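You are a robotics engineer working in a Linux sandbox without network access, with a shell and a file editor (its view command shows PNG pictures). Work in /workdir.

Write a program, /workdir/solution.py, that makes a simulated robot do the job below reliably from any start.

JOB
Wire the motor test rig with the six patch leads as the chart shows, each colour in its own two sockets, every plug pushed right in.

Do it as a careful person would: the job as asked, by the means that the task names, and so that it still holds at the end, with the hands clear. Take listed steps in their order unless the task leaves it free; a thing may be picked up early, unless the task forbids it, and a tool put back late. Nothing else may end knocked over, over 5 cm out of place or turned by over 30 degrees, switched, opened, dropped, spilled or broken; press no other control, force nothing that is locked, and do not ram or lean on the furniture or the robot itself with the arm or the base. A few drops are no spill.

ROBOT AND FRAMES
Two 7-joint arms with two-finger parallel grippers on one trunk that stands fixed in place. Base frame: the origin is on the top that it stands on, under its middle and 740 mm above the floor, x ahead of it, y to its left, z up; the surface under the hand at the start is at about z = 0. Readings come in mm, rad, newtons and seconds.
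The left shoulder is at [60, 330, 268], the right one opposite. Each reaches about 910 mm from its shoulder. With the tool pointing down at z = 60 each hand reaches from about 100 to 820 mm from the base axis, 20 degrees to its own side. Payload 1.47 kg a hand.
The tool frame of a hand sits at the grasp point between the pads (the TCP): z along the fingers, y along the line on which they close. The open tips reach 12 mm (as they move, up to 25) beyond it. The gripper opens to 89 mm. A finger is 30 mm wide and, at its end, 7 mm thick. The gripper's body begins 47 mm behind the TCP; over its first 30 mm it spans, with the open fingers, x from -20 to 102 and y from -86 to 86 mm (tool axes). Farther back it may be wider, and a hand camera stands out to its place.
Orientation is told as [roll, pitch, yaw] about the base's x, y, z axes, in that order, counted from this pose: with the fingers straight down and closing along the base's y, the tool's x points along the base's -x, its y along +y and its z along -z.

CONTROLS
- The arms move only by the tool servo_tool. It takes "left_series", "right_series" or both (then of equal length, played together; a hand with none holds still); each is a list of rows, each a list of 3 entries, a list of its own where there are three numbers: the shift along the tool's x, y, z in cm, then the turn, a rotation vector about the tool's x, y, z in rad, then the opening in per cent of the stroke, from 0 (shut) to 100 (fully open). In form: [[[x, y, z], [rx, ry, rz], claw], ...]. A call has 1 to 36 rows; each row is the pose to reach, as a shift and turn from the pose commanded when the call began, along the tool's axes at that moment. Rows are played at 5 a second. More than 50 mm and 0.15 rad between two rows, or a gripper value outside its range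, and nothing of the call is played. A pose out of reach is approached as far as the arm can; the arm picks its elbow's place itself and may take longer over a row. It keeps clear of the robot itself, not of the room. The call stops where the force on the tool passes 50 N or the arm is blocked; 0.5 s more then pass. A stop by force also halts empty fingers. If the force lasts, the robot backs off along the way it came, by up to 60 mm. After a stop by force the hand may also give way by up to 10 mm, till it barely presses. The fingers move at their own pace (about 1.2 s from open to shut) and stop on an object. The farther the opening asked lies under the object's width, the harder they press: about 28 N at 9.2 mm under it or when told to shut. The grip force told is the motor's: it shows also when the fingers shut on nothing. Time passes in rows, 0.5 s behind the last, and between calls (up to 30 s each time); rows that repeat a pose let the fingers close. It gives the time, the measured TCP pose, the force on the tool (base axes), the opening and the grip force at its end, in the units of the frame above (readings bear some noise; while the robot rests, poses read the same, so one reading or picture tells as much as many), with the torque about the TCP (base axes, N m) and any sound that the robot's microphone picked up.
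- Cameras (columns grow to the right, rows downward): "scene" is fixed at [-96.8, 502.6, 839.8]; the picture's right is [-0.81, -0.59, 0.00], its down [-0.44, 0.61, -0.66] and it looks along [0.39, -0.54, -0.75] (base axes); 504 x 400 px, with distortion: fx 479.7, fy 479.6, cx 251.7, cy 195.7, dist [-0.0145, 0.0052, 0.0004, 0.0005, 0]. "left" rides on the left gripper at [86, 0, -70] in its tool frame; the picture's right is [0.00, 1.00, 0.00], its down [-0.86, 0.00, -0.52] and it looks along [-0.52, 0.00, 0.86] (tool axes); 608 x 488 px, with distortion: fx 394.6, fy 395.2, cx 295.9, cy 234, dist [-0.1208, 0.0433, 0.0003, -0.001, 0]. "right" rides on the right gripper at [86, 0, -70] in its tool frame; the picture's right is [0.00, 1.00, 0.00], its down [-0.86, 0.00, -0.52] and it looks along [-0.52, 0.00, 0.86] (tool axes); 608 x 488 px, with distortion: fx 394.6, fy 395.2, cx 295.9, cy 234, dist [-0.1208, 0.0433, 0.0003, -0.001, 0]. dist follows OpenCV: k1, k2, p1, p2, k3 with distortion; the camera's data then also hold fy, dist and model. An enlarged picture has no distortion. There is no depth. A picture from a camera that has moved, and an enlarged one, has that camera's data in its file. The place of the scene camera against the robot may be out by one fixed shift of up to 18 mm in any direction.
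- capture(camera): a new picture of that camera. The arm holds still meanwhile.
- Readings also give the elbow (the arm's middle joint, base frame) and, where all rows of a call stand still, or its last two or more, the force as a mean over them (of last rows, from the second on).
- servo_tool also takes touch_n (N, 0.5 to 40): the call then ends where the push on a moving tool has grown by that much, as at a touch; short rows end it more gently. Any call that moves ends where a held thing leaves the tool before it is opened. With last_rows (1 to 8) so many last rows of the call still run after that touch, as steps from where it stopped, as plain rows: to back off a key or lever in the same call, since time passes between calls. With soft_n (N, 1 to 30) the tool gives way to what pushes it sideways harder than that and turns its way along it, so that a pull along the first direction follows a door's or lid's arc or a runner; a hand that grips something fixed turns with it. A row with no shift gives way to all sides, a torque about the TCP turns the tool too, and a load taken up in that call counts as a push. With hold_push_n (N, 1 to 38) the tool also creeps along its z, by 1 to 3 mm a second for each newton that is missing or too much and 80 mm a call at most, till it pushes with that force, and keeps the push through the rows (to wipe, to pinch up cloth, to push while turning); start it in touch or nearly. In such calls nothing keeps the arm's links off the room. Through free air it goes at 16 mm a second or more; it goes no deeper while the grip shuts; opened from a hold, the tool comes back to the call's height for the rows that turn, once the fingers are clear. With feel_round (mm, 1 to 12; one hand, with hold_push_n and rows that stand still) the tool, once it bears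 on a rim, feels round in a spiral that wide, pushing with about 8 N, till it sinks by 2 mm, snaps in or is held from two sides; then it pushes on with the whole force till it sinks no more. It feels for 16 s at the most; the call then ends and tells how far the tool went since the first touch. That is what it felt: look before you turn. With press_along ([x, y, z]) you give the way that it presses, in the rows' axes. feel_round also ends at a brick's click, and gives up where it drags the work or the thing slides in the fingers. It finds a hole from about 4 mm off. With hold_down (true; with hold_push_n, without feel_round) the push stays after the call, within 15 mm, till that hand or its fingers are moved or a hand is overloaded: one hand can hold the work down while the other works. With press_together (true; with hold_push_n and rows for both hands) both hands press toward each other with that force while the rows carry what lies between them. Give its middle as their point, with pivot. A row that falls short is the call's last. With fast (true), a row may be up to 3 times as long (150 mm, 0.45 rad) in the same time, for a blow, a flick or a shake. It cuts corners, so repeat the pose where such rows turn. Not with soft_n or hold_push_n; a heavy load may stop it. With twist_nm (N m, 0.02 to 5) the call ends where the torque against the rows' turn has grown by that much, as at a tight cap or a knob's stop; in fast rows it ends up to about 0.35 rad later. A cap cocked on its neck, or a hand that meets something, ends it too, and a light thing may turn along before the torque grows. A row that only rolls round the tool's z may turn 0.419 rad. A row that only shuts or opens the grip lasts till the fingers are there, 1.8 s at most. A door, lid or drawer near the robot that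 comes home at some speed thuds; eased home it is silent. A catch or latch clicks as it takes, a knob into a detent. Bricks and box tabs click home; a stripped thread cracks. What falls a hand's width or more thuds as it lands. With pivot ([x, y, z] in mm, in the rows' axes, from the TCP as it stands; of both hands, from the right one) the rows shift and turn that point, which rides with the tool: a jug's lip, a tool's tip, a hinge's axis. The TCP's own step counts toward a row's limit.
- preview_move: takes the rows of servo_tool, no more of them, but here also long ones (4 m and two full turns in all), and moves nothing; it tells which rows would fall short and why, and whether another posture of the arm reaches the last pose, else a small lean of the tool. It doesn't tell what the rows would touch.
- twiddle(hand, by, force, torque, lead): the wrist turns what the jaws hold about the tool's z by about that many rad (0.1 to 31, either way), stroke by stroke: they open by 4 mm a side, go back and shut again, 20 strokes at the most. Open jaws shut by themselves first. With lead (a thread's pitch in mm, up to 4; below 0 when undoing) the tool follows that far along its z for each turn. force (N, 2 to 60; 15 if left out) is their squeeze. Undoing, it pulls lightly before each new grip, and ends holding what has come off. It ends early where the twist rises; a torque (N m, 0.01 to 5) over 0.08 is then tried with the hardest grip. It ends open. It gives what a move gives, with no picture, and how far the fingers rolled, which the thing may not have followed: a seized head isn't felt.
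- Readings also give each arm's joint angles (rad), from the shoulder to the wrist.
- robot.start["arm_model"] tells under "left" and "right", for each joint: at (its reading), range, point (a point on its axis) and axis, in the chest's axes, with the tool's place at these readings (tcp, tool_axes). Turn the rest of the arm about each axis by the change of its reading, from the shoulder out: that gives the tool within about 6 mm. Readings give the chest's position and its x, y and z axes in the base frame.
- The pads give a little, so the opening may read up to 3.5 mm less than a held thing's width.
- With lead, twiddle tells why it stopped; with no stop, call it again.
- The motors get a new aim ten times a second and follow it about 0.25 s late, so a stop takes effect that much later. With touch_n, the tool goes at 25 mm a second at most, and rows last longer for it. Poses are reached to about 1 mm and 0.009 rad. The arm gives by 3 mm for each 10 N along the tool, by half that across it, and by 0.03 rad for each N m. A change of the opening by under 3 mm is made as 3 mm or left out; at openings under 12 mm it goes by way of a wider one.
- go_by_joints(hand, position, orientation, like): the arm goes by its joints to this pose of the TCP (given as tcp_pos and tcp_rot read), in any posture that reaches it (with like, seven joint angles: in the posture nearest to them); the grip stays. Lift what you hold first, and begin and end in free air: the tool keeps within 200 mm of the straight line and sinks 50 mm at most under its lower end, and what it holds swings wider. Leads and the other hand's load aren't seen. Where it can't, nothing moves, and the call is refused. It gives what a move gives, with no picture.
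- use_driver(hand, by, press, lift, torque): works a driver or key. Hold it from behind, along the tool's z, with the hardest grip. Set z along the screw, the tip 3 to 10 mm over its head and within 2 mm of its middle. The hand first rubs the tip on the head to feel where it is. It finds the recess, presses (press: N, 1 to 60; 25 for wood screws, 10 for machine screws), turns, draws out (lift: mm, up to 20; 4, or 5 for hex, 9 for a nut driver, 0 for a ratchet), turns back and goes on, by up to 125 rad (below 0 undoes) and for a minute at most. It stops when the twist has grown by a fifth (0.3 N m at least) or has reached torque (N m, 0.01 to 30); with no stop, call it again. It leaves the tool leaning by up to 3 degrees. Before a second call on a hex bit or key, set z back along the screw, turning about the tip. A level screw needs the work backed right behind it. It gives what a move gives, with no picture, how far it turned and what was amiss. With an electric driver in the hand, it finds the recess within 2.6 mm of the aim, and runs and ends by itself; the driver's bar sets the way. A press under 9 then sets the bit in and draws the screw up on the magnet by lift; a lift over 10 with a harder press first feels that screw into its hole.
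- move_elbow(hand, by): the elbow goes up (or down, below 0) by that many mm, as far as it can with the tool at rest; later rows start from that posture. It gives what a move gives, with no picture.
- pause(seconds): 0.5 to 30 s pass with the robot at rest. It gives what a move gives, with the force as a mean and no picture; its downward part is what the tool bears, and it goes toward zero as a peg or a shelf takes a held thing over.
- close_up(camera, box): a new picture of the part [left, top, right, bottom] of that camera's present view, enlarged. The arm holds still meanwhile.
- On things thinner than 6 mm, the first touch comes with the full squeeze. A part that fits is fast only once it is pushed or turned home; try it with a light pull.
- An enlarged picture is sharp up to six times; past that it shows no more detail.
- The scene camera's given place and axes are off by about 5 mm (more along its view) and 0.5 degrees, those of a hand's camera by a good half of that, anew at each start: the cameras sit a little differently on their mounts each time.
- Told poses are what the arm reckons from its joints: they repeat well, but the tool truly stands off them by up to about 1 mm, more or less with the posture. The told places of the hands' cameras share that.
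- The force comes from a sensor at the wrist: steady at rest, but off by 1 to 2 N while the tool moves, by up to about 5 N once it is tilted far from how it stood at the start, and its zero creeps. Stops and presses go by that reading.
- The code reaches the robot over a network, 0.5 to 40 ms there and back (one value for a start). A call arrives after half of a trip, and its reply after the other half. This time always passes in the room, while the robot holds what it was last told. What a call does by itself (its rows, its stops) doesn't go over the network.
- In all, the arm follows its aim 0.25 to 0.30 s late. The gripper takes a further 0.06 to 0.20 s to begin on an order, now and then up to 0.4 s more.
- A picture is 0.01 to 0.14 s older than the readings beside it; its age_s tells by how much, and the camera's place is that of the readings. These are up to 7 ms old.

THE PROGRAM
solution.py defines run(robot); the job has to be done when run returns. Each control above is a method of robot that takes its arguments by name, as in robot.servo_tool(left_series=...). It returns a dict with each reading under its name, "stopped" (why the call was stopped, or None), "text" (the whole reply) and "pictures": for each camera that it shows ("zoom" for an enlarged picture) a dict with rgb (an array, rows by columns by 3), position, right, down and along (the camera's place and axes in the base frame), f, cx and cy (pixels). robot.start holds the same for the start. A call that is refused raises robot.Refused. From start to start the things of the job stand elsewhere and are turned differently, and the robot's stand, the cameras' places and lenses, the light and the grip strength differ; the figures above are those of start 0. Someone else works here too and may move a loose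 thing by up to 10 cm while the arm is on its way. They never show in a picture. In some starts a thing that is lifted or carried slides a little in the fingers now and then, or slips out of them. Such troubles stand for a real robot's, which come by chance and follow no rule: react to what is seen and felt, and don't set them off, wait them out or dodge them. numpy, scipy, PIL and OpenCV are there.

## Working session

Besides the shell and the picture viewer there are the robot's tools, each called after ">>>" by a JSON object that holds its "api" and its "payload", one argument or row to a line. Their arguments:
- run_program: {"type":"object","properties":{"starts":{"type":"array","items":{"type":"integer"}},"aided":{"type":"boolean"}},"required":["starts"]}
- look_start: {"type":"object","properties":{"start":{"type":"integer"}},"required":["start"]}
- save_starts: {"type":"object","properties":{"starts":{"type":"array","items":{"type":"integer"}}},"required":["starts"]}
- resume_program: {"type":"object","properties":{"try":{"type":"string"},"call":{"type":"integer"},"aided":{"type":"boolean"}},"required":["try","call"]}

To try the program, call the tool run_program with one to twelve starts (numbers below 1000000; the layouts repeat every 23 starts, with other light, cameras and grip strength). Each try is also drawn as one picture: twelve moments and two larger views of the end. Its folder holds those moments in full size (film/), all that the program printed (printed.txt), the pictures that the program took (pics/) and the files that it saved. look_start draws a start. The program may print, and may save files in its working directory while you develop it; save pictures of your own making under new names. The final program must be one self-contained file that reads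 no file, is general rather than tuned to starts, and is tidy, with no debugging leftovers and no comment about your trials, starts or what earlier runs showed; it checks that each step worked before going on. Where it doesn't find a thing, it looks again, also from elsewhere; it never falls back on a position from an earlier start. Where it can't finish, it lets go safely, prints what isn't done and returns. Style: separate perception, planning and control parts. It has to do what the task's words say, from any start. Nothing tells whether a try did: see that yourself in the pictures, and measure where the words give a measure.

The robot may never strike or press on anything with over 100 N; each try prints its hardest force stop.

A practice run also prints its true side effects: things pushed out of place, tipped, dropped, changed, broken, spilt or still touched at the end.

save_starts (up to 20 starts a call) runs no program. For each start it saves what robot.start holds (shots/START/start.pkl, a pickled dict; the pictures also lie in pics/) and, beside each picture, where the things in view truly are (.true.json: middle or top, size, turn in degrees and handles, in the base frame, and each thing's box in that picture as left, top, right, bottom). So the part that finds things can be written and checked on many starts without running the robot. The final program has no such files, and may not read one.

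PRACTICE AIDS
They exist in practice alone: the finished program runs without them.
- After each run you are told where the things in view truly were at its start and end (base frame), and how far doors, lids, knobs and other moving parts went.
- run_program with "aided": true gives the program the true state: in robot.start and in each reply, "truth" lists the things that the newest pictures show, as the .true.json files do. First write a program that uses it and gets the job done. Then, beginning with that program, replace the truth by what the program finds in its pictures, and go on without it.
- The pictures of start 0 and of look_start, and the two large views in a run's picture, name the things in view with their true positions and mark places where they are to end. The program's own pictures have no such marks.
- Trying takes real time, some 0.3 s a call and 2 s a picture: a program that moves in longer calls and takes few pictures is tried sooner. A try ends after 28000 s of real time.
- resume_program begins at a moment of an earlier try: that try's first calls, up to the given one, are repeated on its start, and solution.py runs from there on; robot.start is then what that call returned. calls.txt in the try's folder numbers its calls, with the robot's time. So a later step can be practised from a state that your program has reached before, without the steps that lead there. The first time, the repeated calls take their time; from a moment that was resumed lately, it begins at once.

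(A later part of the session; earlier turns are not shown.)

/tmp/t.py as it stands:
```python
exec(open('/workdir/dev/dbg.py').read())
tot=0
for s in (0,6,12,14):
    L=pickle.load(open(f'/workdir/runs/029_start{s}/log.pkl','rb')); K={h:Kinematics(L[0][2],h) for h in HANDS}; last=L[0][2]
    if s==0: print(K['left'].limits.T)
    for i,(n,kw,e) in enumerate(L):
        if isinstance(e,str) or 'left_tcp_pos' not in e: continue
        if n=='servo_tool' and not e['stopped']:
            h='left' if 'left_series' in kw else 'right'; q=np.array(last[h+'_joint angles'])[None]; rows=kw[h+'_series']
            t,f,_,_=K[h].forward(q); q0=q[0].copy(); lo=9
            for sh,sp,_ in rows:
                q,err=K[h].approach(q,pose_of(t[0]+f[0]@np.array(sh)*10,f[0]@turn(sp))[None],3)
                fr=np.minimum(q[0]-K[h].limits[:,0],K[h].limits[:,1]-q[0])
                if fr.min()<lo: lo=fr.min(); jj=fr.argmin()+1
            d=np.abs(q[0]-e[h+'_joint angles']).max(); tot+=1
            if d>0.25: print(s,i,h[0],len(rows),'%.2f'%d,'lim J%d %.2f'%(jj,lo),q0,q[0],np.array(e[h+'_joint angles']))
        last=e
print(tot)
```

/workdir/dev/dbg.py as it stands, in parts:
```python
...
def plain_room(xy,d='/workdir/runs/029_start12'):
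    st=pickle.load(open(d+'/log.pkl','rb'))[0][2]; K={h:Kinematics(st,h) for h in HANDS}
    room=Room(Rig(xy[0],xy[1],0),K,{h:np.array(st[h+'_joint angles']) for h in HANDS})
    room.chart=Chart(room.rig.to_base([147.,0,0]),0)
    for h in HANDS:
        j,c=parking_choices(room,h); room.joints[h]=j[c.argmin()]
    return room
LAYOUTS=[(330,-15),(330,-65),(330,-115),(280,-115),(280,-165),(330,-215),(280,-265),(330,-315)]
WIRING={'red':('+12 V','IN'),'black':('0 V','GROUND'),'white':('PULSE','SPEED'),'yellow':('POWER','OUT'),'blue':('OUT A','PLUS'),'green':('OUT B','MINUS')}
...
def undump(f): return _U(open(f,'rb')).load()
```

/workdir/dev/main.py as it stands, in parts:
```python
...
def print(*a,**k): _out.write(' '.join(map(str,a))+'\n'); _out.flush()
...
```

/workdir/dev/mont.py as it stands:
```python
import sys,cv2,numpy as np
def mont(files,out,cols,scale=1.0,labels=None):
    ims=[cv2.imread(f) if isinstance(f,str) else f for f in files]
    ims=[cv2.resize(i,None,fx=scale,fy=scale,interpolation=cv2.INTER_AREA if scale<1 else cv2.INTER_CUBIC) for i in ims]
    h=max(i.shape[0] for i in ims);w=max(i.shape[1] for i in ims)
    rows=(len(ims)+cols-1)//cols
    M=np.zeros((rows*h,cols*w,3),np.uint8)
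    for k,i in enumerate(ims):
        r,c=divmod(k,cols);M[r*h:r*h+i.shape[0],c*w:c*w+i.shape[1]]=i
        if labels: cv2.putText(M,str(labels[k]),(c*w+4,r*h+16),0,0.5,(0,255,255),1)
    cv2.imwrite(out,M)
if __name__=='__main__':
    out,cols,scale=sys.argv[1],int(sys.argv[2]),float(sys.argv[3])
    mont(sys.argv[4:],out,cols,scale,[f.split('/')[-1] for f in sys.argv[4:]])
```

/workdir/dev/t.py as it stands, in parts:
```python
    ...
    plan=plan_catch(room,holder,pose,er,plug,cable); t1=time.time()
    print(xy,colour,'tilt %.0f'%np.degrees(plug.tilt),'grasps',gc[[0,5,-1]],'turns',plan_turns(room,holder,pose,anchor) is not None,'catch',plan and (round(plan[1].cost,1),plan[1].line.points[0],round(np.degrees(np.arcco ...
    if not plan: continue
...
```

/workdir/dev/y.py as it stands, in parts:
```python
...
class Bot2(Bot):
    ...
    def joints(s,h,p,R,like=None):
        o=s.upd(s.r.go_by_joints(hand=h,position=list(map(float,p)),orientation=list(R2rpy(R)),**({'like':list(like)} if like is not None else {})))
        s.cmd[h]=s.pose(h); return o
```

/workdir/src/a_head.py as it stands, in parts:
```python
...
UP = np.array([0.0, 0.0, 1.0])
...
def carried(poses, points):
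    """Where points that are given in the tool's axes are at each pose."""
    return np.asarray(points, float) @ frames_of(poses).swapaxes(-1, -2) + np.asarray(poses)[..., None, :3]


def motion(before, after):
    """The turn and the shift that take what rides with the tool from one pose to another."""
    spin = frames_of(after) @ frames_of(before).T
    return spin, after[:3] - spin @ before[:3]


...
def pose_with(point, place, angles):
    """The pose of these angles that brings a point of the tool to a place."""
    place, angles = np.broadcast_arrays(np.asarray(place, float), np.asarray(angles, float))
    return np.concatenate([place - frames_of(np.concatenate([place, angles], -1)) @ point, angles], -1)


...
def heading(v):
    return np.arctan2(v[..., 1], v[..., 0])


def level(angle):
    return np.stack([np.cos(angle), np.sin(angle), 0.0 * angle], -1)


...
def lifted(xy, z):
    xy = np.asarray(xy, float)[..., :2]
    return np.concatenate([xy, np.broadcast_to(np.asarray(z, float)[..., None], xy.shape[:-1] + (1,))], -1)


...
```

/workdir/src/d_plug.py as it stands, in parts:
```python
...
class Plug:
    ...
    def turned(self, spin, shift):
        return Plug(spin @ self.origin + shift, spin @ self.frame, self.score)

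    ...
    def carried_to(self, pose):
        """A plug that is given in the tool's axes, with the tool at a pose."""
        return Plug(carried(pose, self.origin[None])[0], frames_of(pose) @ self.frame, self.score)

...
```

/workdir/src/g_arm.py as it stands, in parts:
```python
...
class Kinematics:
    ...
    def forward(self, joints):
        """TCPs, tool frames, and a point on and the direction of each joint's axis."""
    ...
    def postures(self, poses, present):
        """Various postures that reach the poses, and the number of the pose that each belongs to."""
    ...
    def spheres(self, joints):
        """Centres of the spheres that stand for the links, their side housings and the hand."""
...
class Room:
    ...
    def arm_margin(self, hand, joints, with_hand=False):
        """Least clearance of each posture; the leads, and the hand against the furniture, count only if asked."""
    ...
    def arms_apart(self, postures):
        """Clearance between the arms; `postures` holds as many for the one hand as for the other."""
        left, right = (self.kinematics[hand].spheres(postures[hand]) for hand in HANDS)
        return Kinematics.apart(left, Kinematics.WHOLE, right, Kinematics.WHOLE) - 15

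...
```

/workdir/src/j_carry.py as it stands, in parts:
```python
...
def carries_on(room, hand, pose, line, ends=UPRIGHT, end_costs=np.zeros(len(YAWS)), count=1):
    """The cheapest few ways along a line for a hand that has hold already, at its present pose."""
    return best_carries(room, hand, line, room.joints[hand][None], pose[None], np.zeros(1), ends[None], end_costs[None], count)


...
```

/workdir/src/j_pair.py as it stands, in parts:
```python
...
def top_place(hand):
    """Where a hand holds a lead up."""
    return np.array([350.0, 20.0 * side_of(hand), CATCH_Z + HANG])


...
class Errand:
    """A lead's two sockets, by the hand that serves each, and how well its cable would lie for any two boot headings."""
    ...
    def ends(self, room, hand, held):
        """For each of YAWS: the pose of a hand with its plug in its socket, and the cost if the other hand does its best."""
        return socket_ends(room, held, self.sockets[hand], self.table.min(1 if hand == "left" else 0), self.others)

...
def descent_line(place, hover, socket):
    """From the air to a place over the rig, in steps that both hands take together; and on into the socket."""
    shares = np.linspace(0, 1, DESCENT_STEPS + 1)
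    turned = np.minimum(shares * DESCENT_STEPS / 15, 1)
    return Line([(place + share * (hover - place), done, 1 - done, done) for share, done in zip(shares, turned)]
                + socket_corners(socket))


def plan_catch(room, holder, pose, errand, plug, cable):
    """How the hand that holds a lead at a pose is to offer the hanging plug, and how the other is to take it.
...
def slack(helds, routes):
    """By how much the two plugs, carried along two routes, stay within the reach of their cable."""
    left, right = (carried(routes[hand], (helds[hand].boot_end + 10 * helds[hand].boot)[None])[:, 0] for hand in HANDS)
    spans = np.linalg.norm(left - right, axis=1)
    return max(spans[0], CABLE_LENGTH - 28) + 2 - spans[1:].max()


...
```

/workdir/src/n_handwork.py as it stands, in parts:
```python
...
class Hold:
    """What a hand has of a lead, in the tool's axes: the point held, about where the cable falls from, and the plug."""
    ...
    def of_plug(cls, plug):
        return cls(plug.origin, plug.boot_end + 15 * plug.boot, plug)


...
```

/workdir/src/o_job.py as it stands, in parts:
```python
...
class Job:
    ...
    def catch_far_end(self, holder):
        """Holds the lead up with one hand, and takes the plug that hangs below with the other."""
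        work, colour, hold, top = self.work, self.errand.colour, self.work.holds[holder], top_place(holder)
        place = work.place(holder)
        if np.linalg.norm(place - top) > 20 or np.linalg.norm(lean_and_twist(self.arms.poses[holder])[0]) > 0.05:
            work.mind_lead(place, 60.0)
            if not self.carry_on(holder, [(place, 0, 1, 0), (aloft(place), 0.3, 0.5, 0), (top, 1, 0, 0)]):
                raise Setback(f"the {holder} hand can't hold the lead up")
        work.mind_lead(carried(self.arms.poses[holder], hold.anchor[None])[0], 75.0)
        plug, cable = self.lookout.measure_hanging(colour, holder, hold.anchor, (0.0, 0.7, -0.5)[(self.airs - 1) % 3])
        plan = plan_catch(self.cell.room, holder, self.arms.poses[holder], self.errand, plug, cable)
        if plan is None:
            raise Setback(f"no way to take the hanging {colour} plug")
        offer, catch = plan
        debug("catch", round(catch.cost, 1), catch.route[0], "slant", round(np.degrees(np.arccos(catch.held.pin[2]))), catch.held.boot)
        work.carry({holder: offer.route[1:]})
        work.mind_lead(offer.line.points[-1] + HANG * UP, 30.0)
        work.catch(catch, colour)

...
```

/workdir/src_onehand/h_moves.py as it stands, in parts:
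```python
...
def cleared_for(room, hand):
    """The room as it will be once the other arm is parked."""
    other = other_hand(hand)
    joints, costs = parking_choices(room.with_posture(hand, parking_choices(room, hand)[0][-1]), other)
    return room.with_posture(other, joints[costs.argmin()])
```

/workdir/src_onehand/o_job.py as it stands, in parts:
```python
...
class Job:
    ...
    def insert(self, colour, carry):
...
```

```bash
cd /workdir; cat src/e_leads.py src/e_tangle.py src/e_zhang.py; cat dev/dbg.py dev/show.py dev/ed.py
```

```text
# ======================================================================
# Perception: finding the leads
# ======================================================================

COLOURS = ("red", "black", "white", "yellow", "blue", "green")
GREYS = ("black", "white")
SURE_SCORE = 0.55
LAMP_COLOUR = np.array([1.07, 1.0, 0.9], np.float32)


def disc(radius):
    return cv2.getStructuringElement(cv2.MORPH_ELLIPSE, (2 * max(1, int(round(radius))) + 1,) * 2)


def log_colours(rgb):
    return np.log(np.asarray(rgb, np.float32) / LAMP_COLOUR + 8.0)


def hue_likeness(log):
    """How much each pixel looks like each of the four coloured leads."""
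    redness, blueness = log[..., 0] - log[..., 1], log[..., 2] - log[..., 1]
    return {"red": sigmoid((redness - 0.62) / 0.07),
            "yellow": (sigmoid((-blueness - 0.74) / 0.06) * sigmoid((0.3 - np.abs(redness - 0.18)) / 0.04)
                       * sigmoid((log[..., 0] - 4.2) / 0.1)),
            "blue": sigmoid((blueness - 0.46) / 0.035),
            "green": sigmoid((-redness - blueness - 0.5) / 0.08) * sigmoid((-redness - 0.2) / 0.05)}


def lead_maps(view, px_per_mm):
    """For each colour, where a lead of it stands out from its ground, and where one could be at all."""
    log = log_colours(cv2.GaussianBlur(view.rgb, (0, 0), 0.8))
    salient = hue_likeness(log)
    plain = 1 - np.max(list(salient.values()), 0)
    shrink = min(1.0, 1.5 / px_per_mm)

    def ground(image, operation):
        small = cv2.resize(image, None, fx=shrink, fy=shrink, interpolation=cv2.INTER_AREA)
        return cv2.resize(cv2.morphologyEx(small, operation, disc(11 * px_per_mm * shrink)), image.shape[::-1])

    least, most = log.min(-1), log.max(-1)
    bright = np.percentile(most, 90)
    possible = {**salient, "black": plain * sigmoid((bright - 0.65 - most) / 0.1),
                "white": plain * sigmoid((least - bright + 0.95) / 0.1) * sigmoid((0.42 - (most - least)) / 0.04)}
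    salient["black"] = possible["black"] * sigmoid((ground(most, cv2.MORPH_CLOSE) - most - 0.45) / 0.08)
    salient["white"] = possible["white"] * sigmoid((least - ground(least, cv2.MORPH_OPEN) - 0.17) / 0.04)
    return salient, possible


def cast(view, uv, rig, lift=0.0):
    """Where pixels' rays meet the table or what stands on it, all raised by `lift`; and whether that is an upright face."""
    rays = view.rays(uv)
    eye, local = rig.to_local(view.position), rays @ rig.axes
    local = np.where(np.abs(local) < 1e-6, 1e-6, local)
    depth = np.where(local[..., 2] < 0, (lift - eye[2]) / local[..., 2], 1e4)
    upright = np.zeros(depth.shape, bool)
    for x0, x1, y0, y1, top in SURFACES:
        a, b = (np.array([x0, y0, -1.0]) - eye) / local, (np.array([x1, y1, top + lift]) - eye) / local
        entries = np.minimum(a, b)
        entry = entries.max(-1)
        hit = (entry < np.maximum(a, b).min(-1)) & (entry > 0) & (entry < depth)
        depth, upright = np.where(hit, entry, depth), np.where(hit, entries[..., 2] < entry, upright)
    return view.position + depth[..., None] * rays, upright


def ground_map(view, rig):
    """For each pixel, the point of the table or the rig that it shows, and whether that is on an upright face."""
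    coarse = grid(np.arange(0, view.size[1], 4), np.arange(0, view.size[0], 4))[:, ::-1] + 1.5
    ground = np.column_stack(cast(view, coarse, rig)).astype(np.float32)
    return cv2.resize(ground.reshape(-(-view.size[1] // 4), -1, 4), tuple(view.size))


def blobs(view, salient, px_per_mm, most):
    """Pixel places of the strongest spots of about a plug's size."""
    shrink = 1.0 / px_per_mm
    small = cv2.resize(salient, None, fx=shrink, fy=shrink, interpolation=cv2.INTER_AREA)
    inside, around = (cv2.filter2D(small, -1, ring_kernel(*radii, 1.0)) for radii in ((-1, 5.5), (19, 25)))
    thick = cv2.GaussianBlur(np.clip(inside - 0.55, 0, None), (0, 0), 3.5) * np.clip(1 - 2.0 * around, 0, 1)
    rows, columns = np.nonzero((thick == cv2.dilate(thick, disc(7))) & (thick > 0.035))
    order = np.argsort(-thick[rows, columns])[:most]
    return (np.c_[columns, rows][order] + 0.5) / shrink - 0.5


def plug_frames():
    """Frames spread over all the ways that a plug can lie."""
    frames = []
    for tilt in np.radians([0, 22, 45, 62, 77, 90, 108, 130, 155, 180]):
        for azimuth in np.linspace(0, 2 * np.pi, max(1, int(round(22 * np.sin(tilt)))), endpoint=False):
            pin, side = np.sin(tilt) * level(azimuth) - np.cos(tilt) * UP, level(azimuth + np.pi / 2)
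            boots = turn(np.arange(14)[:, None] * np.pi / 7 * pin) @ side
            frames += [np.c_[boot, np.cross(pin, boot), pin] for boot in boots]
    return np.array(frames)


PLUG_FRAMES = plug_frames()


def fit_plug(views, possible, middles, tries):
    """The best fitting plug whose body's middle is near one of the places given."""
    fitter = PlugFitter(views, possible, middles[0])
    frames = np.tile(PLUG_FRAMES, (len(middles), 1, 1))
    origins = np.repeat(middles, len(PLUG_FRAMES), 0) - BODY_MIDDLE * frames[:, :, 2]
    return fitter.best_twin(fitter.best_twin(fitter.best_of(origins, frames, 1.8, tries)))


def find_plugs(view, room, colours):
    """The plugs that one view shows, roughly placed."""
    rig = room.rig
    scale = view.px_per_mm(cast(view, view.size / 2, rig)[0])
    salient, possible = lead_maps(view, scale)
    salient["black"] = salient["black"] * (1 - ground_map(view, rig)[..., 3])
    plugs = []
    for colour in colours:
        for uv in blobs(view, salient[colour], scale, 8):
            middle = cast(view, uv, rig, BODY_RADIUS)[0]
            if view.contains(uv, 8 * scale) and room.is_open_ground(view.position, middle):
                near = middle + lifted(grid([0, -3, 3], [0, -3, 3]), 0)
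                plug = fit_plug([view], [possible[colour]], near, 6)
                plug = plug.moved(view.position + (plug.origin - view.position)
                                  * (middle - view.position)[2] / (plug.middle - view.position)[2] - plug.origin)
                in_socket = np.linalg.norm((rig.to_base(SOCKET_POINTS) - middle)[:, :2], axis=1).min() < 16
                if colour == "black" and (rig.height(middle) == BOARD_Z or in_socket and abs(plug.pin[2]) > 0.8):
                    plug.score -= 0.2
                plugs.append((colour, plug))
    return plugs


def triangulate(views, salient, near):
    """The middle of the spot of a lead's colour near a place, as two or more views show it."""
    offsets = grid(np.arange(-14, 15, 2), np.arange(-14, 15, 2), np.arange(-24, 37, 2))
    points = near + offsets[near[2] + offsets[:, 2] > 3]
    merit = np.exp(-0.5 * (((points - near) / [25, 25, 45]) ** 2).sum(1))
    for view, image in zip(views, salient):
        scale = view.px_per_mm(near)
        shrink = min(1.0, 2.0 / scale)
        small = cv2.resize(image, None, fx=shrink, fy=shrink, interpolation=cv2.INTER_AREA)
        merit *= sample(cv2.GaussianBlur(small, (0, 0), 5.5 * scale * shrink), view.project(points) * shrink) + 0.05
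    return points[merit.argmax()]


def settled(plug, rig):
    """The plug set down on the surface, if it was measured to lie about on it."""
    skin = plug.skin()
    gap = (skin[:, 2] - rig.height(skin, -1.5)).min()
    return plug.moved(-gap * UP) if -3.0 < gap < 1.3 else plug


def near_pose(plug, shift, spin):
    """A prior for the fitter that keeps a plug within about `shift` mm and `spin` rad of a pose."""
    return lambda origin, frame: np.r_[(origin - plug.origin) / shift, turn_between(plug.frame, frame) / spin]


class StandingPlugFitter(PlugFitter):
    """Fits a plug that stands in a socket, right home or not."""

    def telling(self, points, parts):
        return (parts != FACE) & (points[..., 2] > PANEL_Z + 0.5)

    def fit(self, socket):
        def in_socket(origin, frame):
            return np.r_[np.cross(socket - origin, frame[:, 2]) / 1.0, frame[:2, 2] / 0.1]

        plugs = [seated_plug(socket + proud * UP, boot) for proud, boot in grid(range(0, 14, 2), np.arange(36) * np.pi / 18)]
        return self.best_of(np.array([p.origin for p in plugs]), np.array([p.frame for p in plugs]), 1.8, 5, in_socket)


class HeldPlugFitter(PlugFitter):
    """Fits a plug between the fingers of the tool at a pose, by what shows of it in a view from the side."""

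    INSIDE = grid([-3.5, 0, 3.5], [-3.5, 0, 3.5], [-12, -6, 0, 4, 7.5])

    def __init__(self, view, colour, pose):
        super().__init__([view], [lead_maps(view, view.px_per_mm(pose[:3]))[1][colour]], pose[:3])
        self.pose, self.tool = pose, frames_of(pose)

    def shown(self, points):
        """Which points no finger hides."""
        eye = (self.views[0].position - self.pose[:3]) @ self.tool
        rays = (points - self.pose[:3]) @ self.tool - eye
        fingers = hand_boxes(2 * BODY_RADIUS)[:10]
        shown = np.ones(points.shape[:-1], bool)
        for box in fingers[fingers[:, 2] * eye[1] > 0]:
            a, b = (box[0::2] - 0.7 - eye) / rays, (box[1::2] + 0.7 - eye) / rays
            shown &= np.minimum(a, b).max(-1) > np.maximum(a, b).min(-1)
        return shown

    def telling(self, points, parts):
        return np.isin(parts, (BODY, HEAD, FOOT, PIN)) & self.shown(points)

    def colour_share(self, origins, frames):
        points = self.INSIDE @ frames.transpose(0, 2, 1) + origins[:, None]
        shown = self.shown(points)
        return ((sample(self.possible[0], self.views[0].project(points)) * shown).sum(1) + 1) / (shown.sum(1) + 1.5)

    def fit(self, held):
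        """The plug in the tool's axes; `held` is how it should sit there."""
        expected, closing = held.carried_to(self.pose), self.tool[:, 1]

        def between_pads(origin, frame):
            return np.r_[(origin - self.pose[:3]) @ closing / 0.1, frame[:, 2] @ closing / 0.005,
                         frame[:, 1] @ expected.boot / 0.1]

        across, along, swing = grid(np.arange(-10.5, 11, 1.5), np.arange(-6, 13, 2), np.radians(np.arange(-35, 36, 5))).T
        origins = expected.origin + np.c_[across, along] @ [np.cross(closing, expected.pin), expected.pin]
        frames = turn(swing[:, None] * closing) @ expected.frame
        return self.best_of(origins, frames, 1.5, 8, between_pads).seen_from(self.pose)

# ======================================================================
# Perception: what lies round a plug, and which lead lies on which
# ======================================================================

def cable_maps(view, px_per_mm):
    """For each colour, where a lead surely is: shadows and sunlit bench are left out."""
    salient = lead_maps(view, px_per_mm)[0]
    log = log_colours(cv2.GaussianBlur(view.rgb, (0, 0), 0.8))
    most, least = log.max(-1), log.min(-1)
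    dark = sigmoid((np.percentile(most, 70) - 0.85 - most) / 0.08) * sigmoid((0.34 - (most - least)) / 0.03)
    black = cv2.morphologyEx(salient["black"] * dark, cv2.MORPH_CLOSE, disc(1.0 * px_per_mm))
    return {**salient, "black": black, "white": salient["white"] * sigmoid((0.28 - (most - least)) / 0.02)}


def behind_plug(eye, points, plug, margin):
    """Whether each point's line of sight meets the plug, and whether it does so before the point."""
    local, eye = (points - plug.origin) @ plug.frame, (eye - plug.origin) @ plug.frame
    rays = unit(local - eye)
    meets = (_passes_cylinder(local, rays, 2, BODY_RADIUS + margin, BODY_TOP - margin, BODY_FOOT + margin)
             | _passes_cylinder(local, rays, 2, PIN_RADIUS + margin, BODY_FOOT, PIN_TIP + margin)
             | _passes_cylinder(local, rays, 0, 3.0 + margin, 0.0, BOOT_END))
    return meets, meets & (((local - BODY_MIDDLE * UP) * rays).sum(-1) > 0)


class Clutter:
    """The leads round a place as a map of heights, from two or more views. A plug that is named is left out,
    and so are black and white on the rig's panels, which are printed in them."""

    CELL, REACH = 1.25, 45.0

    def __init__(self, views, rig, place, colour, plug=None):
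        self.low = place[:2] - self.REACH
        ticks = np.arange(0, 2 * self.REACH, self.CELL)
        columns = self.low + grid(ticks, ticks)
        ground = rig.height(columns)
        levels = np.arange(max(ground.min(), place[2] - 45) + CABLE_RADIUS, place[2] + 32, 1.5)
        points = lifted(np.repeat(columns[:, None], len(levels), 1), levels)
        printed = within(BOARD, rig.to_local(lifted(columns, 0)), 4)
        filled = {c: (levels > ground[:, None] + 1.0) & ~(printed[:, None] & (c in GREYS)) for c in COLOURS}
        for i, view in enumerate(views):
            scale = view.px_per_mm(place)
            uv = view.project(points) + (scale * plug.slides[i] if plug else 0)
            meets, hidden = behind_plug(view.position, points, plug, 1.0) if plug else np.zeros(2, bool)
            for c, image in cable_maps(view, scale).items():
                image = cv2.dilate(cv2.erode(image, disc(0.7 * scale)), disc((1.3 if i else 0.7) * scale))
                there = (sample(image, uv) > 0.5) & view.contains(uv) & ~(meets if c in (colour, *GREYS) else hidden)
                filled[c] &= there | (hidden & (i > 0))
        self.points = {c: points[filled[c]] for c in COLOURS}
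        if plug:
            filled[colour] &= np.linalg.norm(points - plug.boot_end - 2 * plug.boot, axis=-1) > 8
        self.tops = (np.any(list(filled.values()), 0) * levels).max(1).reshape(len(ticks), -1).astype(np.float32)

    def heights(self, points, margin):
        """The height of the highest lead within `margin` of each point; zero where there is none."""
        tops = np.pad(cv2.dilate(self.tops, disc(margin / self.CELL)) if margin else self.tops, 1)
        cells = np.clip(np.round((points[..., :2] - self.low) / self.CELL).astype(int) + 1, 0, len(tops) - 1)
        return tops[cells[..., 0], cells[..., 1]]


def crossing_leads(view, room, colours):
    """The pairs of colours (upper, lower) where a view shows one lead cutting across another."""
    shrink = 2.0 / view.px_per_mm(cast(view, view.size / 2, room.rig)[0])

    def small(image):
        return cv2.resize(image, None, fx=shrink, fy=shrink, interpolation=cv2.INTER_AREA)

    ground, maps = small(ground_map(view, room.rig)), cable_maps(view, 2.0 / shrink)
    local = room.rig.to_local(ground[..., :3])
    bench = ~within(TRAY, local) & (local[..., 1] > SIDE_WALL_Y) & (room.chart.distance(ground[..., :3]) > 5)
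    plain = bench & (ground[..., 3] < 0.1) & ~within(BOARD, local, 4)
    masks = {c: ndimage.binary_opening((small(maps[c]) > 0.5) & (plain if c in GREYS else bench), disc(1)) for c in colours}
    pairs = set()
    for lower, mask in masks.items():
        bridged = np.zeros(mask.shape, bool)
        for way in level(np.arange(12) * np.pi / 12)[:, :2]:
            for gap in (6, 10, 16):
                steps = [np.round(sign * (gap + more) * way).astype(int) for sign in (1, -1) for more in (0, 4, 8)]
                bridged |= np.all([np.roll(mask, step, (0, 1)) for step in steps], 0)
        pairs |= {(upper, lower) for upper in masks if upper != lower and (bridged & masks[upper]).sum() > 12}
    return pairs

# ======================================================================
# Perception: the plug at the lower end of a hanging lead
# ======================================================================

HANG = 165.0


def moved_parts(views):
    """For each of four views from one place: where it differs from most of the others."""
    logs = [log_colours(cv2.GaussianBlur(view.rgb, (0, 0), 1.0)) for view in views]
    masks = []
    for log in logs:
        changes = [log - other for other in logs if other is not log]
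        changes = [np.minimum(np.abs(change), np.abs(change - np.median(change, (0, 1)))).max(-1) for change in changes]
        masks.append(sigmoid((np.median(changes, 0) - 0.05) / 0.012).astype(np.float32))
    return masks


def find_hanging(views, colour, anchor):
    """The plug that hangs below `anchor`, and points of its cable.

    The views are of a camera that stood still while the lead was moved, each placed as if it were the other way round."""
    near = anchor - HANG * UP
    scales = [view.px_per_mm(near) for view in views]
    possible = [lead_maps(view, scale)[1][colour] for view, scale in zip(views, scales)]
    masks = [moved * maybe for moved, maybe in zip(moved_parts(views), possible)]
    points = near + grid(*[np.arange(-85, 86, 2.5)] * 2, np.arange(-40, 70, 2.5))
    merit = np.ones(len(points))
    for view, mask, scale in zip(views, masks, scales):
        inside, around = (cv2.GaussianBlur(mask, (0, 0), radius * scale) for radius in (4.0, 20.0))
        merit *= sample(np.maximum(inside - around, 0), view.project(points)) + 0.08
    plugs = []
    while len(plugs) < 4 and not any(plug.score > 0.6 for plug in plugs):
        middle = points[merit.argmax()]
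        merit[np.linalg.norm(points - middle, axis=1) < 10] = 0
        plugs.append(fit_plug(views, possible, np.vstack([middle, middle + 3 * np.eye(3), middle - 3 * np.eye(3)]), 10))
    plug = max(plugs, key=lambda p: p.evidence)
    return plug, hanging_cable(views, masks, plug, anchor)


def hanging_cable(views, masks, plug, anchor):
    """Points of the cable from a hanging plug's boot on, traced through what the masks show."""
    ways = np.array([unit(way) for way in grid(*[np.arange(-3, 4)] * 3) if np.abs(way).max() == 3])
    blurred = [cv2.GaussianBlur(mask, (0, 0), 1.2 * view.px_per_mm(plug.origin)) for view, mask in zip(views, masks)]
    trails, headings, merits = plug.boot_end[None, None], plug.boot[None], np.zeros(1)
    for _ in range(22):
        ahead = trails[:, -1:] + 5.0 * ways
        shown = np.mean([sample(image, view.project(ahead)) for view, image in zip(views, blurred)], 0)
        toward = unit(anchor - trails[:, -1]) @ ways.T
        totals = merits[:, None] + shown ** 2 - 1.0 * (1 - headings @ ways.T) ** 2 + 0.1 * toward
        totals -= 3.0 * (segment_distance(ahead, plug.top, plug.tip) < BODY_RADIUS + 3)
        trail, way = np.unravel_index(np.argsort(-totals.ravel())[:40], totals.shape)
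        trails = np.concatenate([trails[trail], ahead[trail, way][:, None]], 1)
        headings, merits = ways[way], totals[trail, way]
    return np.vstack([trails[0], np.linspace(trails[0, -1], anchor, 8)[1:]])
import pickle,glob,time,sys,os
sys.path.insert(0,'/workdir/dev')
from mont import mont
for _f in sorted(glob.glob('/workdir/src/*.py')): exec(compile(open(_f).read(),_f,'exec'))
np.set_printoptions(precision=2,suppress=True,linewidth=200)
def draw_plug(view,plug,im=None,col=(0,255,0)):
    im=view.rgb[...,::-1].copy() if im is None else im
    _,uv,n,l,parts=PlugFitter.outline(PlugFitter.__new__(PlugFitter),view,plug.origin[None],plug.frame[None],1.0)
    for p,w in zip(uv[0],l[0]):
        if w>0: cv2.circle(im,(int(round(p[0])),int(round(p[1]))),1,col,-1)
    return im
def load_run(d):
    """The recorder's log with the pixels put back (lazily)."""
    log=pickle.load(open(d+'/log.pkl','rb')); files=sorted(f for f in glob.glob(d+'/pics/*.png') if not f.split('/')[-1].startswith('000_'))
    k=0
    for name,kw,o in log:
        if isinstance(o,str): continue
        for c,p in o['pictures'].items():
            if name=='start': p['file']=f'{d}/pics/000_{c}.png'
            elif k<len(files): p['file']=files[k]; k+=1
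    return log
def pic(entry):
    p=dict(list(entry[2]['pictures'].values())[0]); p['rgb']=cv2.imread(p['file'])[...,::-1].copy(); return p
def run_views(d):
    """Calibrated views of a recorded run: rig, {log index: View}, log."""
    log=load_run(d); K={h:Kinematics(log[0][2],h) for h in HANDS}; q={}; at={}
    for i,e in enumerate(log):
        if isinstance(e[2],str): continue
        for h in HANDS:
            if h+'_joint angles' in e[2]: q[h]=np.array(e[2][h+'_joint angles'])
        if e[0] in('capture','close_up') and e[1]['camera'] in HANDS: at[i]=(e[1]['camera'],q[e[1]['camera']])
    if not os.path.exists(d+'/cal2.pkl'):
        place=pickle.load(open(d+'/cal.pkl','rb'))[0]; rig=Rig(*place); looks=[]
        for i,(h,j) in at.items():
            if log[i][0]=='capture':
                p=pic(log[i]); seen=sight_sockets(View(p),rig)
                if len(seen)>=5: looks.append((h,j,p,seen))
        rig,cal,mis=calibrate(looks,rig,K); pickle.dump((rig.place,{h:c.errors for h,c in cal.items()}),open(d+'/cal2.pkl','wb')); print(d,rig.place,round(mis,2),len(looks))
    place,err=pickle.load(open(d+'/cal2.pkl','rb')); cal={h:Calibration(K[h],err[h]) for h in HANDS}
    def view(i): v=cal[at[i][0]].view(pic(log[i]),at[i][1]); v.hand,v.joints=at[i]; return v
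    return Rig(*place),view,log
def run_room(d):
    rig,view,log=run_views(d); K={h:Kinematics(log[0][2],h) for h in HANDS}; room=Room(rig,K,{h:np.array(log[0][2][h+'_joint angles']) for h in HANDS})
    marks=pickle.load(open(d+'/cal.pkl','rb'))[2]
    room.chart=locate_chart(view([m for m in marks if m[1]=='chart'][0][0]),rig)[0]
    return room,view,log,marks
def tcentre(p): return p.origin+4*p.boot+5*p.pin
import types
sys.modules['sol']=types.ModuleType('sol'); sys.modules['sol'].__dict__.update(globals())
def debug(*a,**k): pass
def plain_room(xy,d='/workdir/runs/029_start12'):
    st=pickle.load(open(d+'/log.pkl','rb'))[0][2]; K={h:Kinematics(st,h) for h in HANDS}
    room=Room(Rig(xy[0],xy[1],0),K,{h:np.array(st[h+'_joint angles']) for h in HANDS})
    room.chart=Chart(room.rig.to_base([147.,0,0]),0)
    for h in HANDS:
        j,c=parking_choices(room,h); room.joints[h]=j[c.argmin()]
    return room
LAYOUTS=[(330,-15),(330,-65),(330,-115),(280,-115),(280,-165),(330,-215),(280,-265),(330,-315)]
WIRING={'red':('+12 V','IN'),'black':('0 V','GROUND'),'white':('PULSE','SPEED'),'yellow':('POWER','OUT'),'blue':('OUT A','PLUS'),'green':('OUT B','MINUS')}
def fake_job(xy):
    room=plain_room(xy); cell=Cell.__new__(Cell); cell.room=room; cell.parked=set(HANDS); cell.rng=np.random.default_rng(0)
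    cell.arms=types.SimpleNamespace(kinematics=room.kinematics,joints=room.joints)
    j=Job.__new__(Job); j.cell=cell; j.arms=cell.arms; j.wiring=WIRING; j.lookout=Lookout(cell); j.seated={}; j.standing={}; j.failed_grasps=[]; j.failed_landings=[]; j.tries=dict.fromkeys(COLOURS,0)
    return j
class _U(pickle.Unpickler):
    def persistent_load(s,p): return None
def undump(f): return _U(open(f,'rb')).load()
import sys,re,os
d='/workdir/runs/'+sys.argv[1]; f=d+'/dbg.txt' if os.path.exists(d+'/dbg.txt') else d+'/printed.txt'
lo=int(sys.argv[2]) if len(sys.argv)>2 else 0; hi=int(sys.argv[3]) if len(sys.argv)>3 else 10**9
n=0;out=''
for l in open(f):
    l=l.rstrip(); m=re.match(r'\[(\d+) (\d+)s\] (.*)',l)
    if m: n=int(m[1]); l=m[3]
    if not lo<=n<=hi or re.match(r' *push|drift|\.|swing|$',l): continue
    l=re.sub(r'(?<![\d.])(-?\d{2,})\.\d*',r'\1',l); l=re.sub(r'\[ +','[',re.sub(' +',' ',l)).replace(' ]',']').replace(' score ',' s').replace(' tilt ',' t').replace(' boot ',' b').replace(' at ',' ')
    k=l.split()[0]
    if k=='landed': l=re.sub(r'landed (\[.*?\]) ','L ',l)
    if k=='inspect': l=re.sub(r'(\d\.\d)\d',r'\1',re.sub(r'(d\d+) \[.*?\]',r'\1',l)[:-5])+l[-5:]
    if k in('insert','relay'): l=re.sub(r'(\.\d)\d',r'\1',l)
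    if k=='grasps': l='g'+(re.findall(r'[\d.]+',l.split(']')[0])+['-'])[0]
    if k=='depth': l='dep '+l.split()[1]
    if k=='shut': l='sh '+l.split()[1]
    out+=(f'\n{n} ' if k in('search','insert','relay','standing','measure','calib','Setback:','END','Traceback') else '; ')+l[:230]
print(out)
def sub(f,a,b,n=1):
    f='/workdir/src/'+f; s=open(f).read(); assert s.count(a)>=1,(f,a); open(f,'w').write(s.replace(a,b) if n==0 else s.replace(a,b,n))
def cut(f,a,b,new=''):
    f='/workdir/src/'+f; s=open(f).read(); i=s.index(a); j=s.index(b,i) if b else len(s); open(f,'w').write(s[:i]+new+s[j:])
```

```bash
cd /workdir/dev; sed -i 's/np.arccos(plan\[1\].held.pin\[2\])/np.arccos(np.clip(plan[1].held.pin[2],-1,1))/' t.py; sed -i 's/np.arccos(catch.held.pin\[2\])/np.arccos(np.clip(catch.held.pin[2], -1, 1))/' ../src/o_job.py; (timeout 500 python3 t.py 0 > /tmp/t0.txt 2>&1 &) ; timeout 500 python3 t.py 1 > /tmp/t1.txt 2>&1; sleep 5; cat /tmp/t0.txt /tmp/t1.txt
```

```text
(280, -265) yellow tilt 124 grasps [0.19 2.28 5.89] turns True catch (np.float64(1.1), array([370., -70., 275.]), 45, array([-0.71, -0.  , -0.71])) 3s
    descent inf
     None release 0.0 2s
(330, -115) red tilt 71 grasps [ 0.    0.98 15.09] turns True catch (np.float64(0.5), array([370.,  70., 275.]), 0, array([-1.,  0., -0.])) 2s
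    descent 4.4
     [np.float64(0.1), np.float64(3.5)] release 0.0 1s
(330, -65) blue tilt 22 grasps [0.   0.38 7.43] turns True catch None 6s
(280, -165) yellow tilt 146 grasps [0.87 1.86 6.91] turns True catch (np.float64(2.4), array([370., -70., 275.]), 45, array([ 0.68, -0.26,  0.68])) 3s
    descent 11.7
     [np.float64(1.2), np.float64(8.7)] release 0.0 1s
(330, -215) yellow tilt 44 grasps [0.   0.51 7.42] turns True catch (np.float64(1.1), array([370., -70., 275.]), 0, array([-1., -0.,  0.])) 2s
    descent inf
     None release 0.9 3s
(330, -115) blue tilt 123 grasps [0.19 2.21 6.11] turns True catch (np.float64(0.8), array([370., -70., 275.]), 35, array([-0.82, -0.  , -0.57])) 3s
    descent inf
     None release 0.0 1s
(280, -115) green tilt 86 grasps [0.04 0.92 7.62] turns True catch (np.float64(1.9), array([370., -70., 275.]), 0, array([-1., -0.,  0.])) 3s
    descent inf
     None release 0.0 2s
(280, -265) blue tilt 84 grasps [0.04 0.83 7.63] turns True catch None 10s
(330, -15) green tilt 38 grasps [0.   0.39 8.29] turns True catch None 6s
(330, -15) black tilt 121 grasps [0.19 2.02 5.71] turns True catch (np.float64(0.6), array([370.,  70., 275.]), 35, array([-0.82, -0.  , -0.57])) 2s
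    descent 2.9
     [np.float64(0.2), np.float64(0.6)] release 0.0 1s
(280, -115) red tilt 133 grasps [0.33 3.11 5.95] turns True catch (np.float64(1.7), array([370.,  70., 275.]), 55, array([-0.57,  0.  , -0.82])) 2s
    descent 2.9
     [np.float64(1.3), np.float64(1.2)] release 0.0 1s
(280, -115) yellow tilt 124 grasps [0.19 2.28 5.89] turns True catch (np.float64(0.7), array([370., -70., 275.]), 45, array([-0.71, -0.  , -0.71])) 2s
    descent inf
     None release 0.0 2s
(330, -15) red tilt 71 grasps [ 0.    0.98 15.09] turns True catch (np.float64(0.4), array([370.,  70., 275.]), 0, array([-1.,  0., -0.])) 1s
    descent 4.6
     [np.float64(0.1), np.float64(3.5)] release 0.0 1s
(330, -65) black tilt 22 grasps [0.   0.38 7.43] turns True catch None 6s
(330, -115) blue tilt 146 grasps [0.87 1.86 6.91] turns True catch (np.float64(3.0), array([370., -70., 275.]), 45, array([ 0.68, -0.26,  0.68])) 3s
    descent inf
     None release 0.0 1s
(330, -215) yellow tilt 44 grasps [0.   0.51 7.79] turns True catch (np.float64(1.2), array([370., -70., 275.]), 0, array([-1.,  0.,  0.])) 2s
    descent inf
     None release 0.9 3s
(280, -265) blue tilt 123 grasps [0.19 2.21 6.11] turns True catch (np.float64(3.6), array([370., -70., 275.]), 45, array([-0.71, -0.  , -0.71])) 8s
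    descent inf
     None release 0.0 1s
(280, -265) black tilt 86 grasps [0.04 0.92 7.64] turns True catch (np.float64(0.5), array([370.,  70., 275.]), 20, array([-0.94, -0.  , -0.34])) 2s
    descent inf
     None release 0.1 2s
(330, -15) black tilt 84 grasps [0.04 0.83 7.63] turns True catch (np.float64(0.5), array([370.,  70., 275.]), 20, array([-0.94, -0.  , -0.34])) 2s
    descent inf
     None release 0.0 4s
(330, -315) red tilt 38 grasps [0.   0.39 8.29] turns True catch None 6s
(330, -315) black tilt 121 grasps [0.19 2.02 5.71] turns True catch (np.float64(1.1), array([370.,  70., 275.]), 45, array([-0.71, -0.  , -0.71])) 2s
    descent 4.5
     [np.float64(4.1), np.float64(0.1)] release 0.0 1s
(330, -15) blue tilt 133 grasps [0.33 3.11 6.01] turns True catch (np.float64(1.0), array([370., -70., 275.]), 45, array([-0.71, -0.  , -0.71])) 2s
    descent 4.9
     [np.float64(2.0), np.float64(0.6)] release 0.0 1s
```

```bash
cd /workdir/dev; cat > t3.py <<'E'
from dbg import *
import dbg
H=pickle.load(open('hung.pkl','rb')); names=list(WIRING)
def case(f,xy,colour,yaw):
    o,fr,sc=H[f]; h=undump(f); holder='left' if colour in('red','black','white') else 'right'
    room=plain_room(xy); plug=Plug(o,fr); held=h['held']
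    er=Errand(room.rig,colour,WIRING[colour],{})
    pose=pose_with(held.origin,top_place(holder),[0,0,yaw]); plug=plug.turned(*motion(h['pose'],pose))
    j,n=room.kinematics[holder].postures(pose[None],room.joints[holder]); m=room.arm_margin(holder,j)-20*np.abs(j[:,2])
    room.joints[holder]=j[m.argmax()]
    anchor=carried(pose,Hold.of_plug(held).anchor[None])[0]
    s=np.linspace(0,1,30)[:,None]; P=[plug.boot_end,plug.boot_end+30*plug.boot,plug.origin+60*UP,anchor]
    cable=(1-s)**3*P[0]+3*(1-s)**2*s*P[1]+3*(1-s)*s*s*P[2]+s**3*P[3]
    return room,holder,pose,er,plug,cable,held
def cases(seed):
    rng=np.random.default_rng(seed)
    for f,(o,fr,sc) in H.items():
        if sc<0.5: continue
        xy=LAYOUTS[rng.integers(8)]; colour=names[rng.integers(6)]
        yield xy,colour,case(f,xy,colour,rng.uniform(-3,3))
if __name__=='__main__':
  for xy,colour,(room,holder,pose,er,plug,cable,held) in cases(int(sys.argv[1])):
    if plug.tilt<0.7: continue
    plan=plan_catch(room,holder,pose,er,plug,cable)
    if not plan: continue
    of,ca=plan; room.joints[holder]=of.postures[-1]; room.joints[ca.hand]=ca.postures[0]
    poses={holder:of.route[-1],ca.hand:ca.route[0]}; helds={holder:held,ca.hand:ca.held}; first=ca.hand; second=holder; socket=er.sockets[first]
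    def choices(hand,hover):
        line=descent_line(helds[hand].carried_to(poses[hand]).origin,hover,er.sockets[hand])
        return carries_on(cleared_for(room,hand),hand,poses[hand],line,*er.ends(room,hand,helds[hand]),20)
    A=choices(first,lifted(socket,HOVER_Z)); B=choices(second,lifted(socket+145*level(heading(er.sockets[second]-socket)),HOVER_Z))
    R=[]
    for a,b in itertools.product(A,B):
        w=np.minimum(np.arange(len(a.route)),DESCENT_STEPS); home=a.line.corners[-2]
        ap=room.arms_apart({first:a.postures,second:b.postures[w]})
        R.append((a.cost+b.cost,slack(helds,{first:a.route[:home],second:b.route[w[:home]]}),ap.min(),ap.argmin()))
    R=np.array(R).reshape(-1,4)
    print(xy,colour,round(np.degrees(plug.tilt)),'held slant',round(np.degrees(np.arccos(held.pin[2]))),held.boot,len(A),len(B),'best slack',R[R[:,1].argmax()] if len(R) else None,'best apart',R[R[:,2].argmax()] if len(R) else None, er.names)
E
(timeout 500 python3 t3.py 0 > /tmp/t0.txt 2>&1 &) ; timeout 500 python3 t3.py 1 > /tmp/t1.txt 2>&1; sleep 5; cat /tmp/t0.txt /tmp/t1.txt
```

```text
(280, -265) yellow 124 held slant 62 [ 0.12 -0.97  0.23] 6 5 best slack [   2.54   13.4  -102.7    20.  ] best apart [ 16.74 -39.94  13.46  15.  ] {'left': 'POWER', 'right': 'OUT'}
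(330, -115) red 71 held slant 45 [0. 1. 0.] 20 19 best slack [  3.77  12.36 -17.09  14.  ] best apart [ 3.62  9.84 15.51  9.  ] {'left': '+12 V', 'right': 'IN'}
(280, -165) yellow 146 held slant 62 [ 0.12 -0.97  0.23] 7 3 best slack [  5.03  12.65 -35.78  25.  ] best apart [  5.03  12.65 -35.78  25.  ] {'left': 'POWER', 'right': 'OUT'}
(330, -215) yellow 44 held slant 45 [ 0.09 -0.99  0.09] 20 13 best slack [  3.29  10.97 -27.71   8.  ] best apart [  3.29  10.97 -27.71   8.  ] {'left': 'POWER', 'right': 'OUT'}
(330, -115) blue 123 held slant 62 [ 0.06 -0.99  0.11] 8 0 best slack None best apart None {'left': 'OUT A', 'right': 'PLUS'}
(280, -115) green 86 held slant 55 [0.08 0.99 0.11] 11 3 best slack [  4.7   10.69 -93.41  14.  ] best apart [  8.1   -1.36 -91.06  14.  ] {'left': 'OUT B', 'right': 'MINUS'}
(330, -15) black 121 held slant 20 [0.81 0.5  0.3 ] 18 20 best slack [  2.51  12.64 -99.34  19.  ] best apart [ 4.62 -1.66 19.64 25.  ] {'left': '0 V', 'right': 'GROUND'}
(280, -115) red 133 held slant 45 [ 0. -1.  0.] 14 17 best slack [   5.24   13.56 -109.06   10.  ] best apart [ 13.85 -33.15  54.16  12.  ] {'left': '+12 V', 'right': 'IN'}
(280, -115) yellow 124 held slant 62 [ 0.12 -0.97  0.23] 16 7 best slack [  1.45  13.4  -82.58  14.  ] best apart [ 15.26 -40.13  15.43  15.  ] {'left': 'POWER', 'right': 'OUT'}
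(330, -15) red 71 held slant 45 [0. 1. 0.] 20 16 best slack [  3.98  12.2  -50.52  14.  ] best apart [ 4.26 11.46 11.67 10.  ] {'left': '+12 V', 'right': 'IN'}
(330, -115) blue 146 held slant 62 [ 0.12 -0.97  0.23] 9 0 best slack None best apart None {'left': 'OUT A', 'right': 'PLUS'}
(330, -215) yellow 44 held slant 45 [ 0.09 -0.99  0.09] 20 13 best slack [  9.93  10.67 -49.62  10.  ] best apart [  3.14  10.6  -28.61   8.  ] {'left': 'POWER', 'right': 'OUT'}
(280, -265) blue 123 held slant 62 [ 0.06 -0.99  0.11] 4 3 best slack [  6.65 -11.52 -94.98  12.  ] best apart [ 11.73 -34.96 -79.17  25.  ] {'left': 'OUT A', 'right': 'PLUS'}
(280, -265) black 86 held slant 55 [0.08 0.99 0.11] 8 9 best slack [  3.27  12.09 -68.42  14.  ] best apart [  3.23  10.93 -17.35  10.  ] {'left': '0 V', 'right': 'GROUND'}
(330, -15) black 84 held slant 20 [-0.94 -0.   -0.34] 19 20 best slack [  1.29  10.9  -89.81  12.  ] best apart [  8.73 -32.77 -13.23  17.  ] {'left': '0 V', 'right': 'GROUND'}
(330, -315) black 121 held slant 20 [0.81 0.5  0.3 ] 11 20 best slack [   3.3    12.47 -107.06   12.  ] best apart [ 7.71  6.27 21.49 10.  ] {'left': '0 V', 'right': 'GROUND'}
(330, -15) blue 133 held slant 45 [ 0. -1.  0.] 12 6 best slack [  4.32  13.31 -90.41  25.  ] best apart [ 13.59 -35.37  25.09  15.  ] {'left': 'OUT A', 'right': 'PLUS'}
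```

```bash
cd /workdir/dev; cat > /tmp/a.py <<'E'
import sys; sys.path.insert(0,'/workdir/dev')
from dbg import *
room=plain_room((330,-15)); k=room.kinematics['left']; j=room.joints['left'][None]
tcp,tool,p,a=k.forward(j); print((k.spheres(j)[0,11:]-tcp)@tool[0], k.LINK_RADII[11:])
E
python3 /tmp/a.py
```

```text
[[  81.66   46.28 -246.75]
 [  31.64   69.16 -246.75]
 [  -0.06    0.03 -254.7 ]
 [  -0.06    0.03 -184.7 ]
 [  -0.     -0.   -110.  ]
 [  -0.     -0.    -55.  ]
 [  90.      0.    -82.  ]
 [   0.      0.      2.  ]
 [   0.     50.    -18.  ]
 [  -0.    -50.    -18.  ]] [50. 58. 50. 46. 62. 54. 30. 24. 34. 34.]
```

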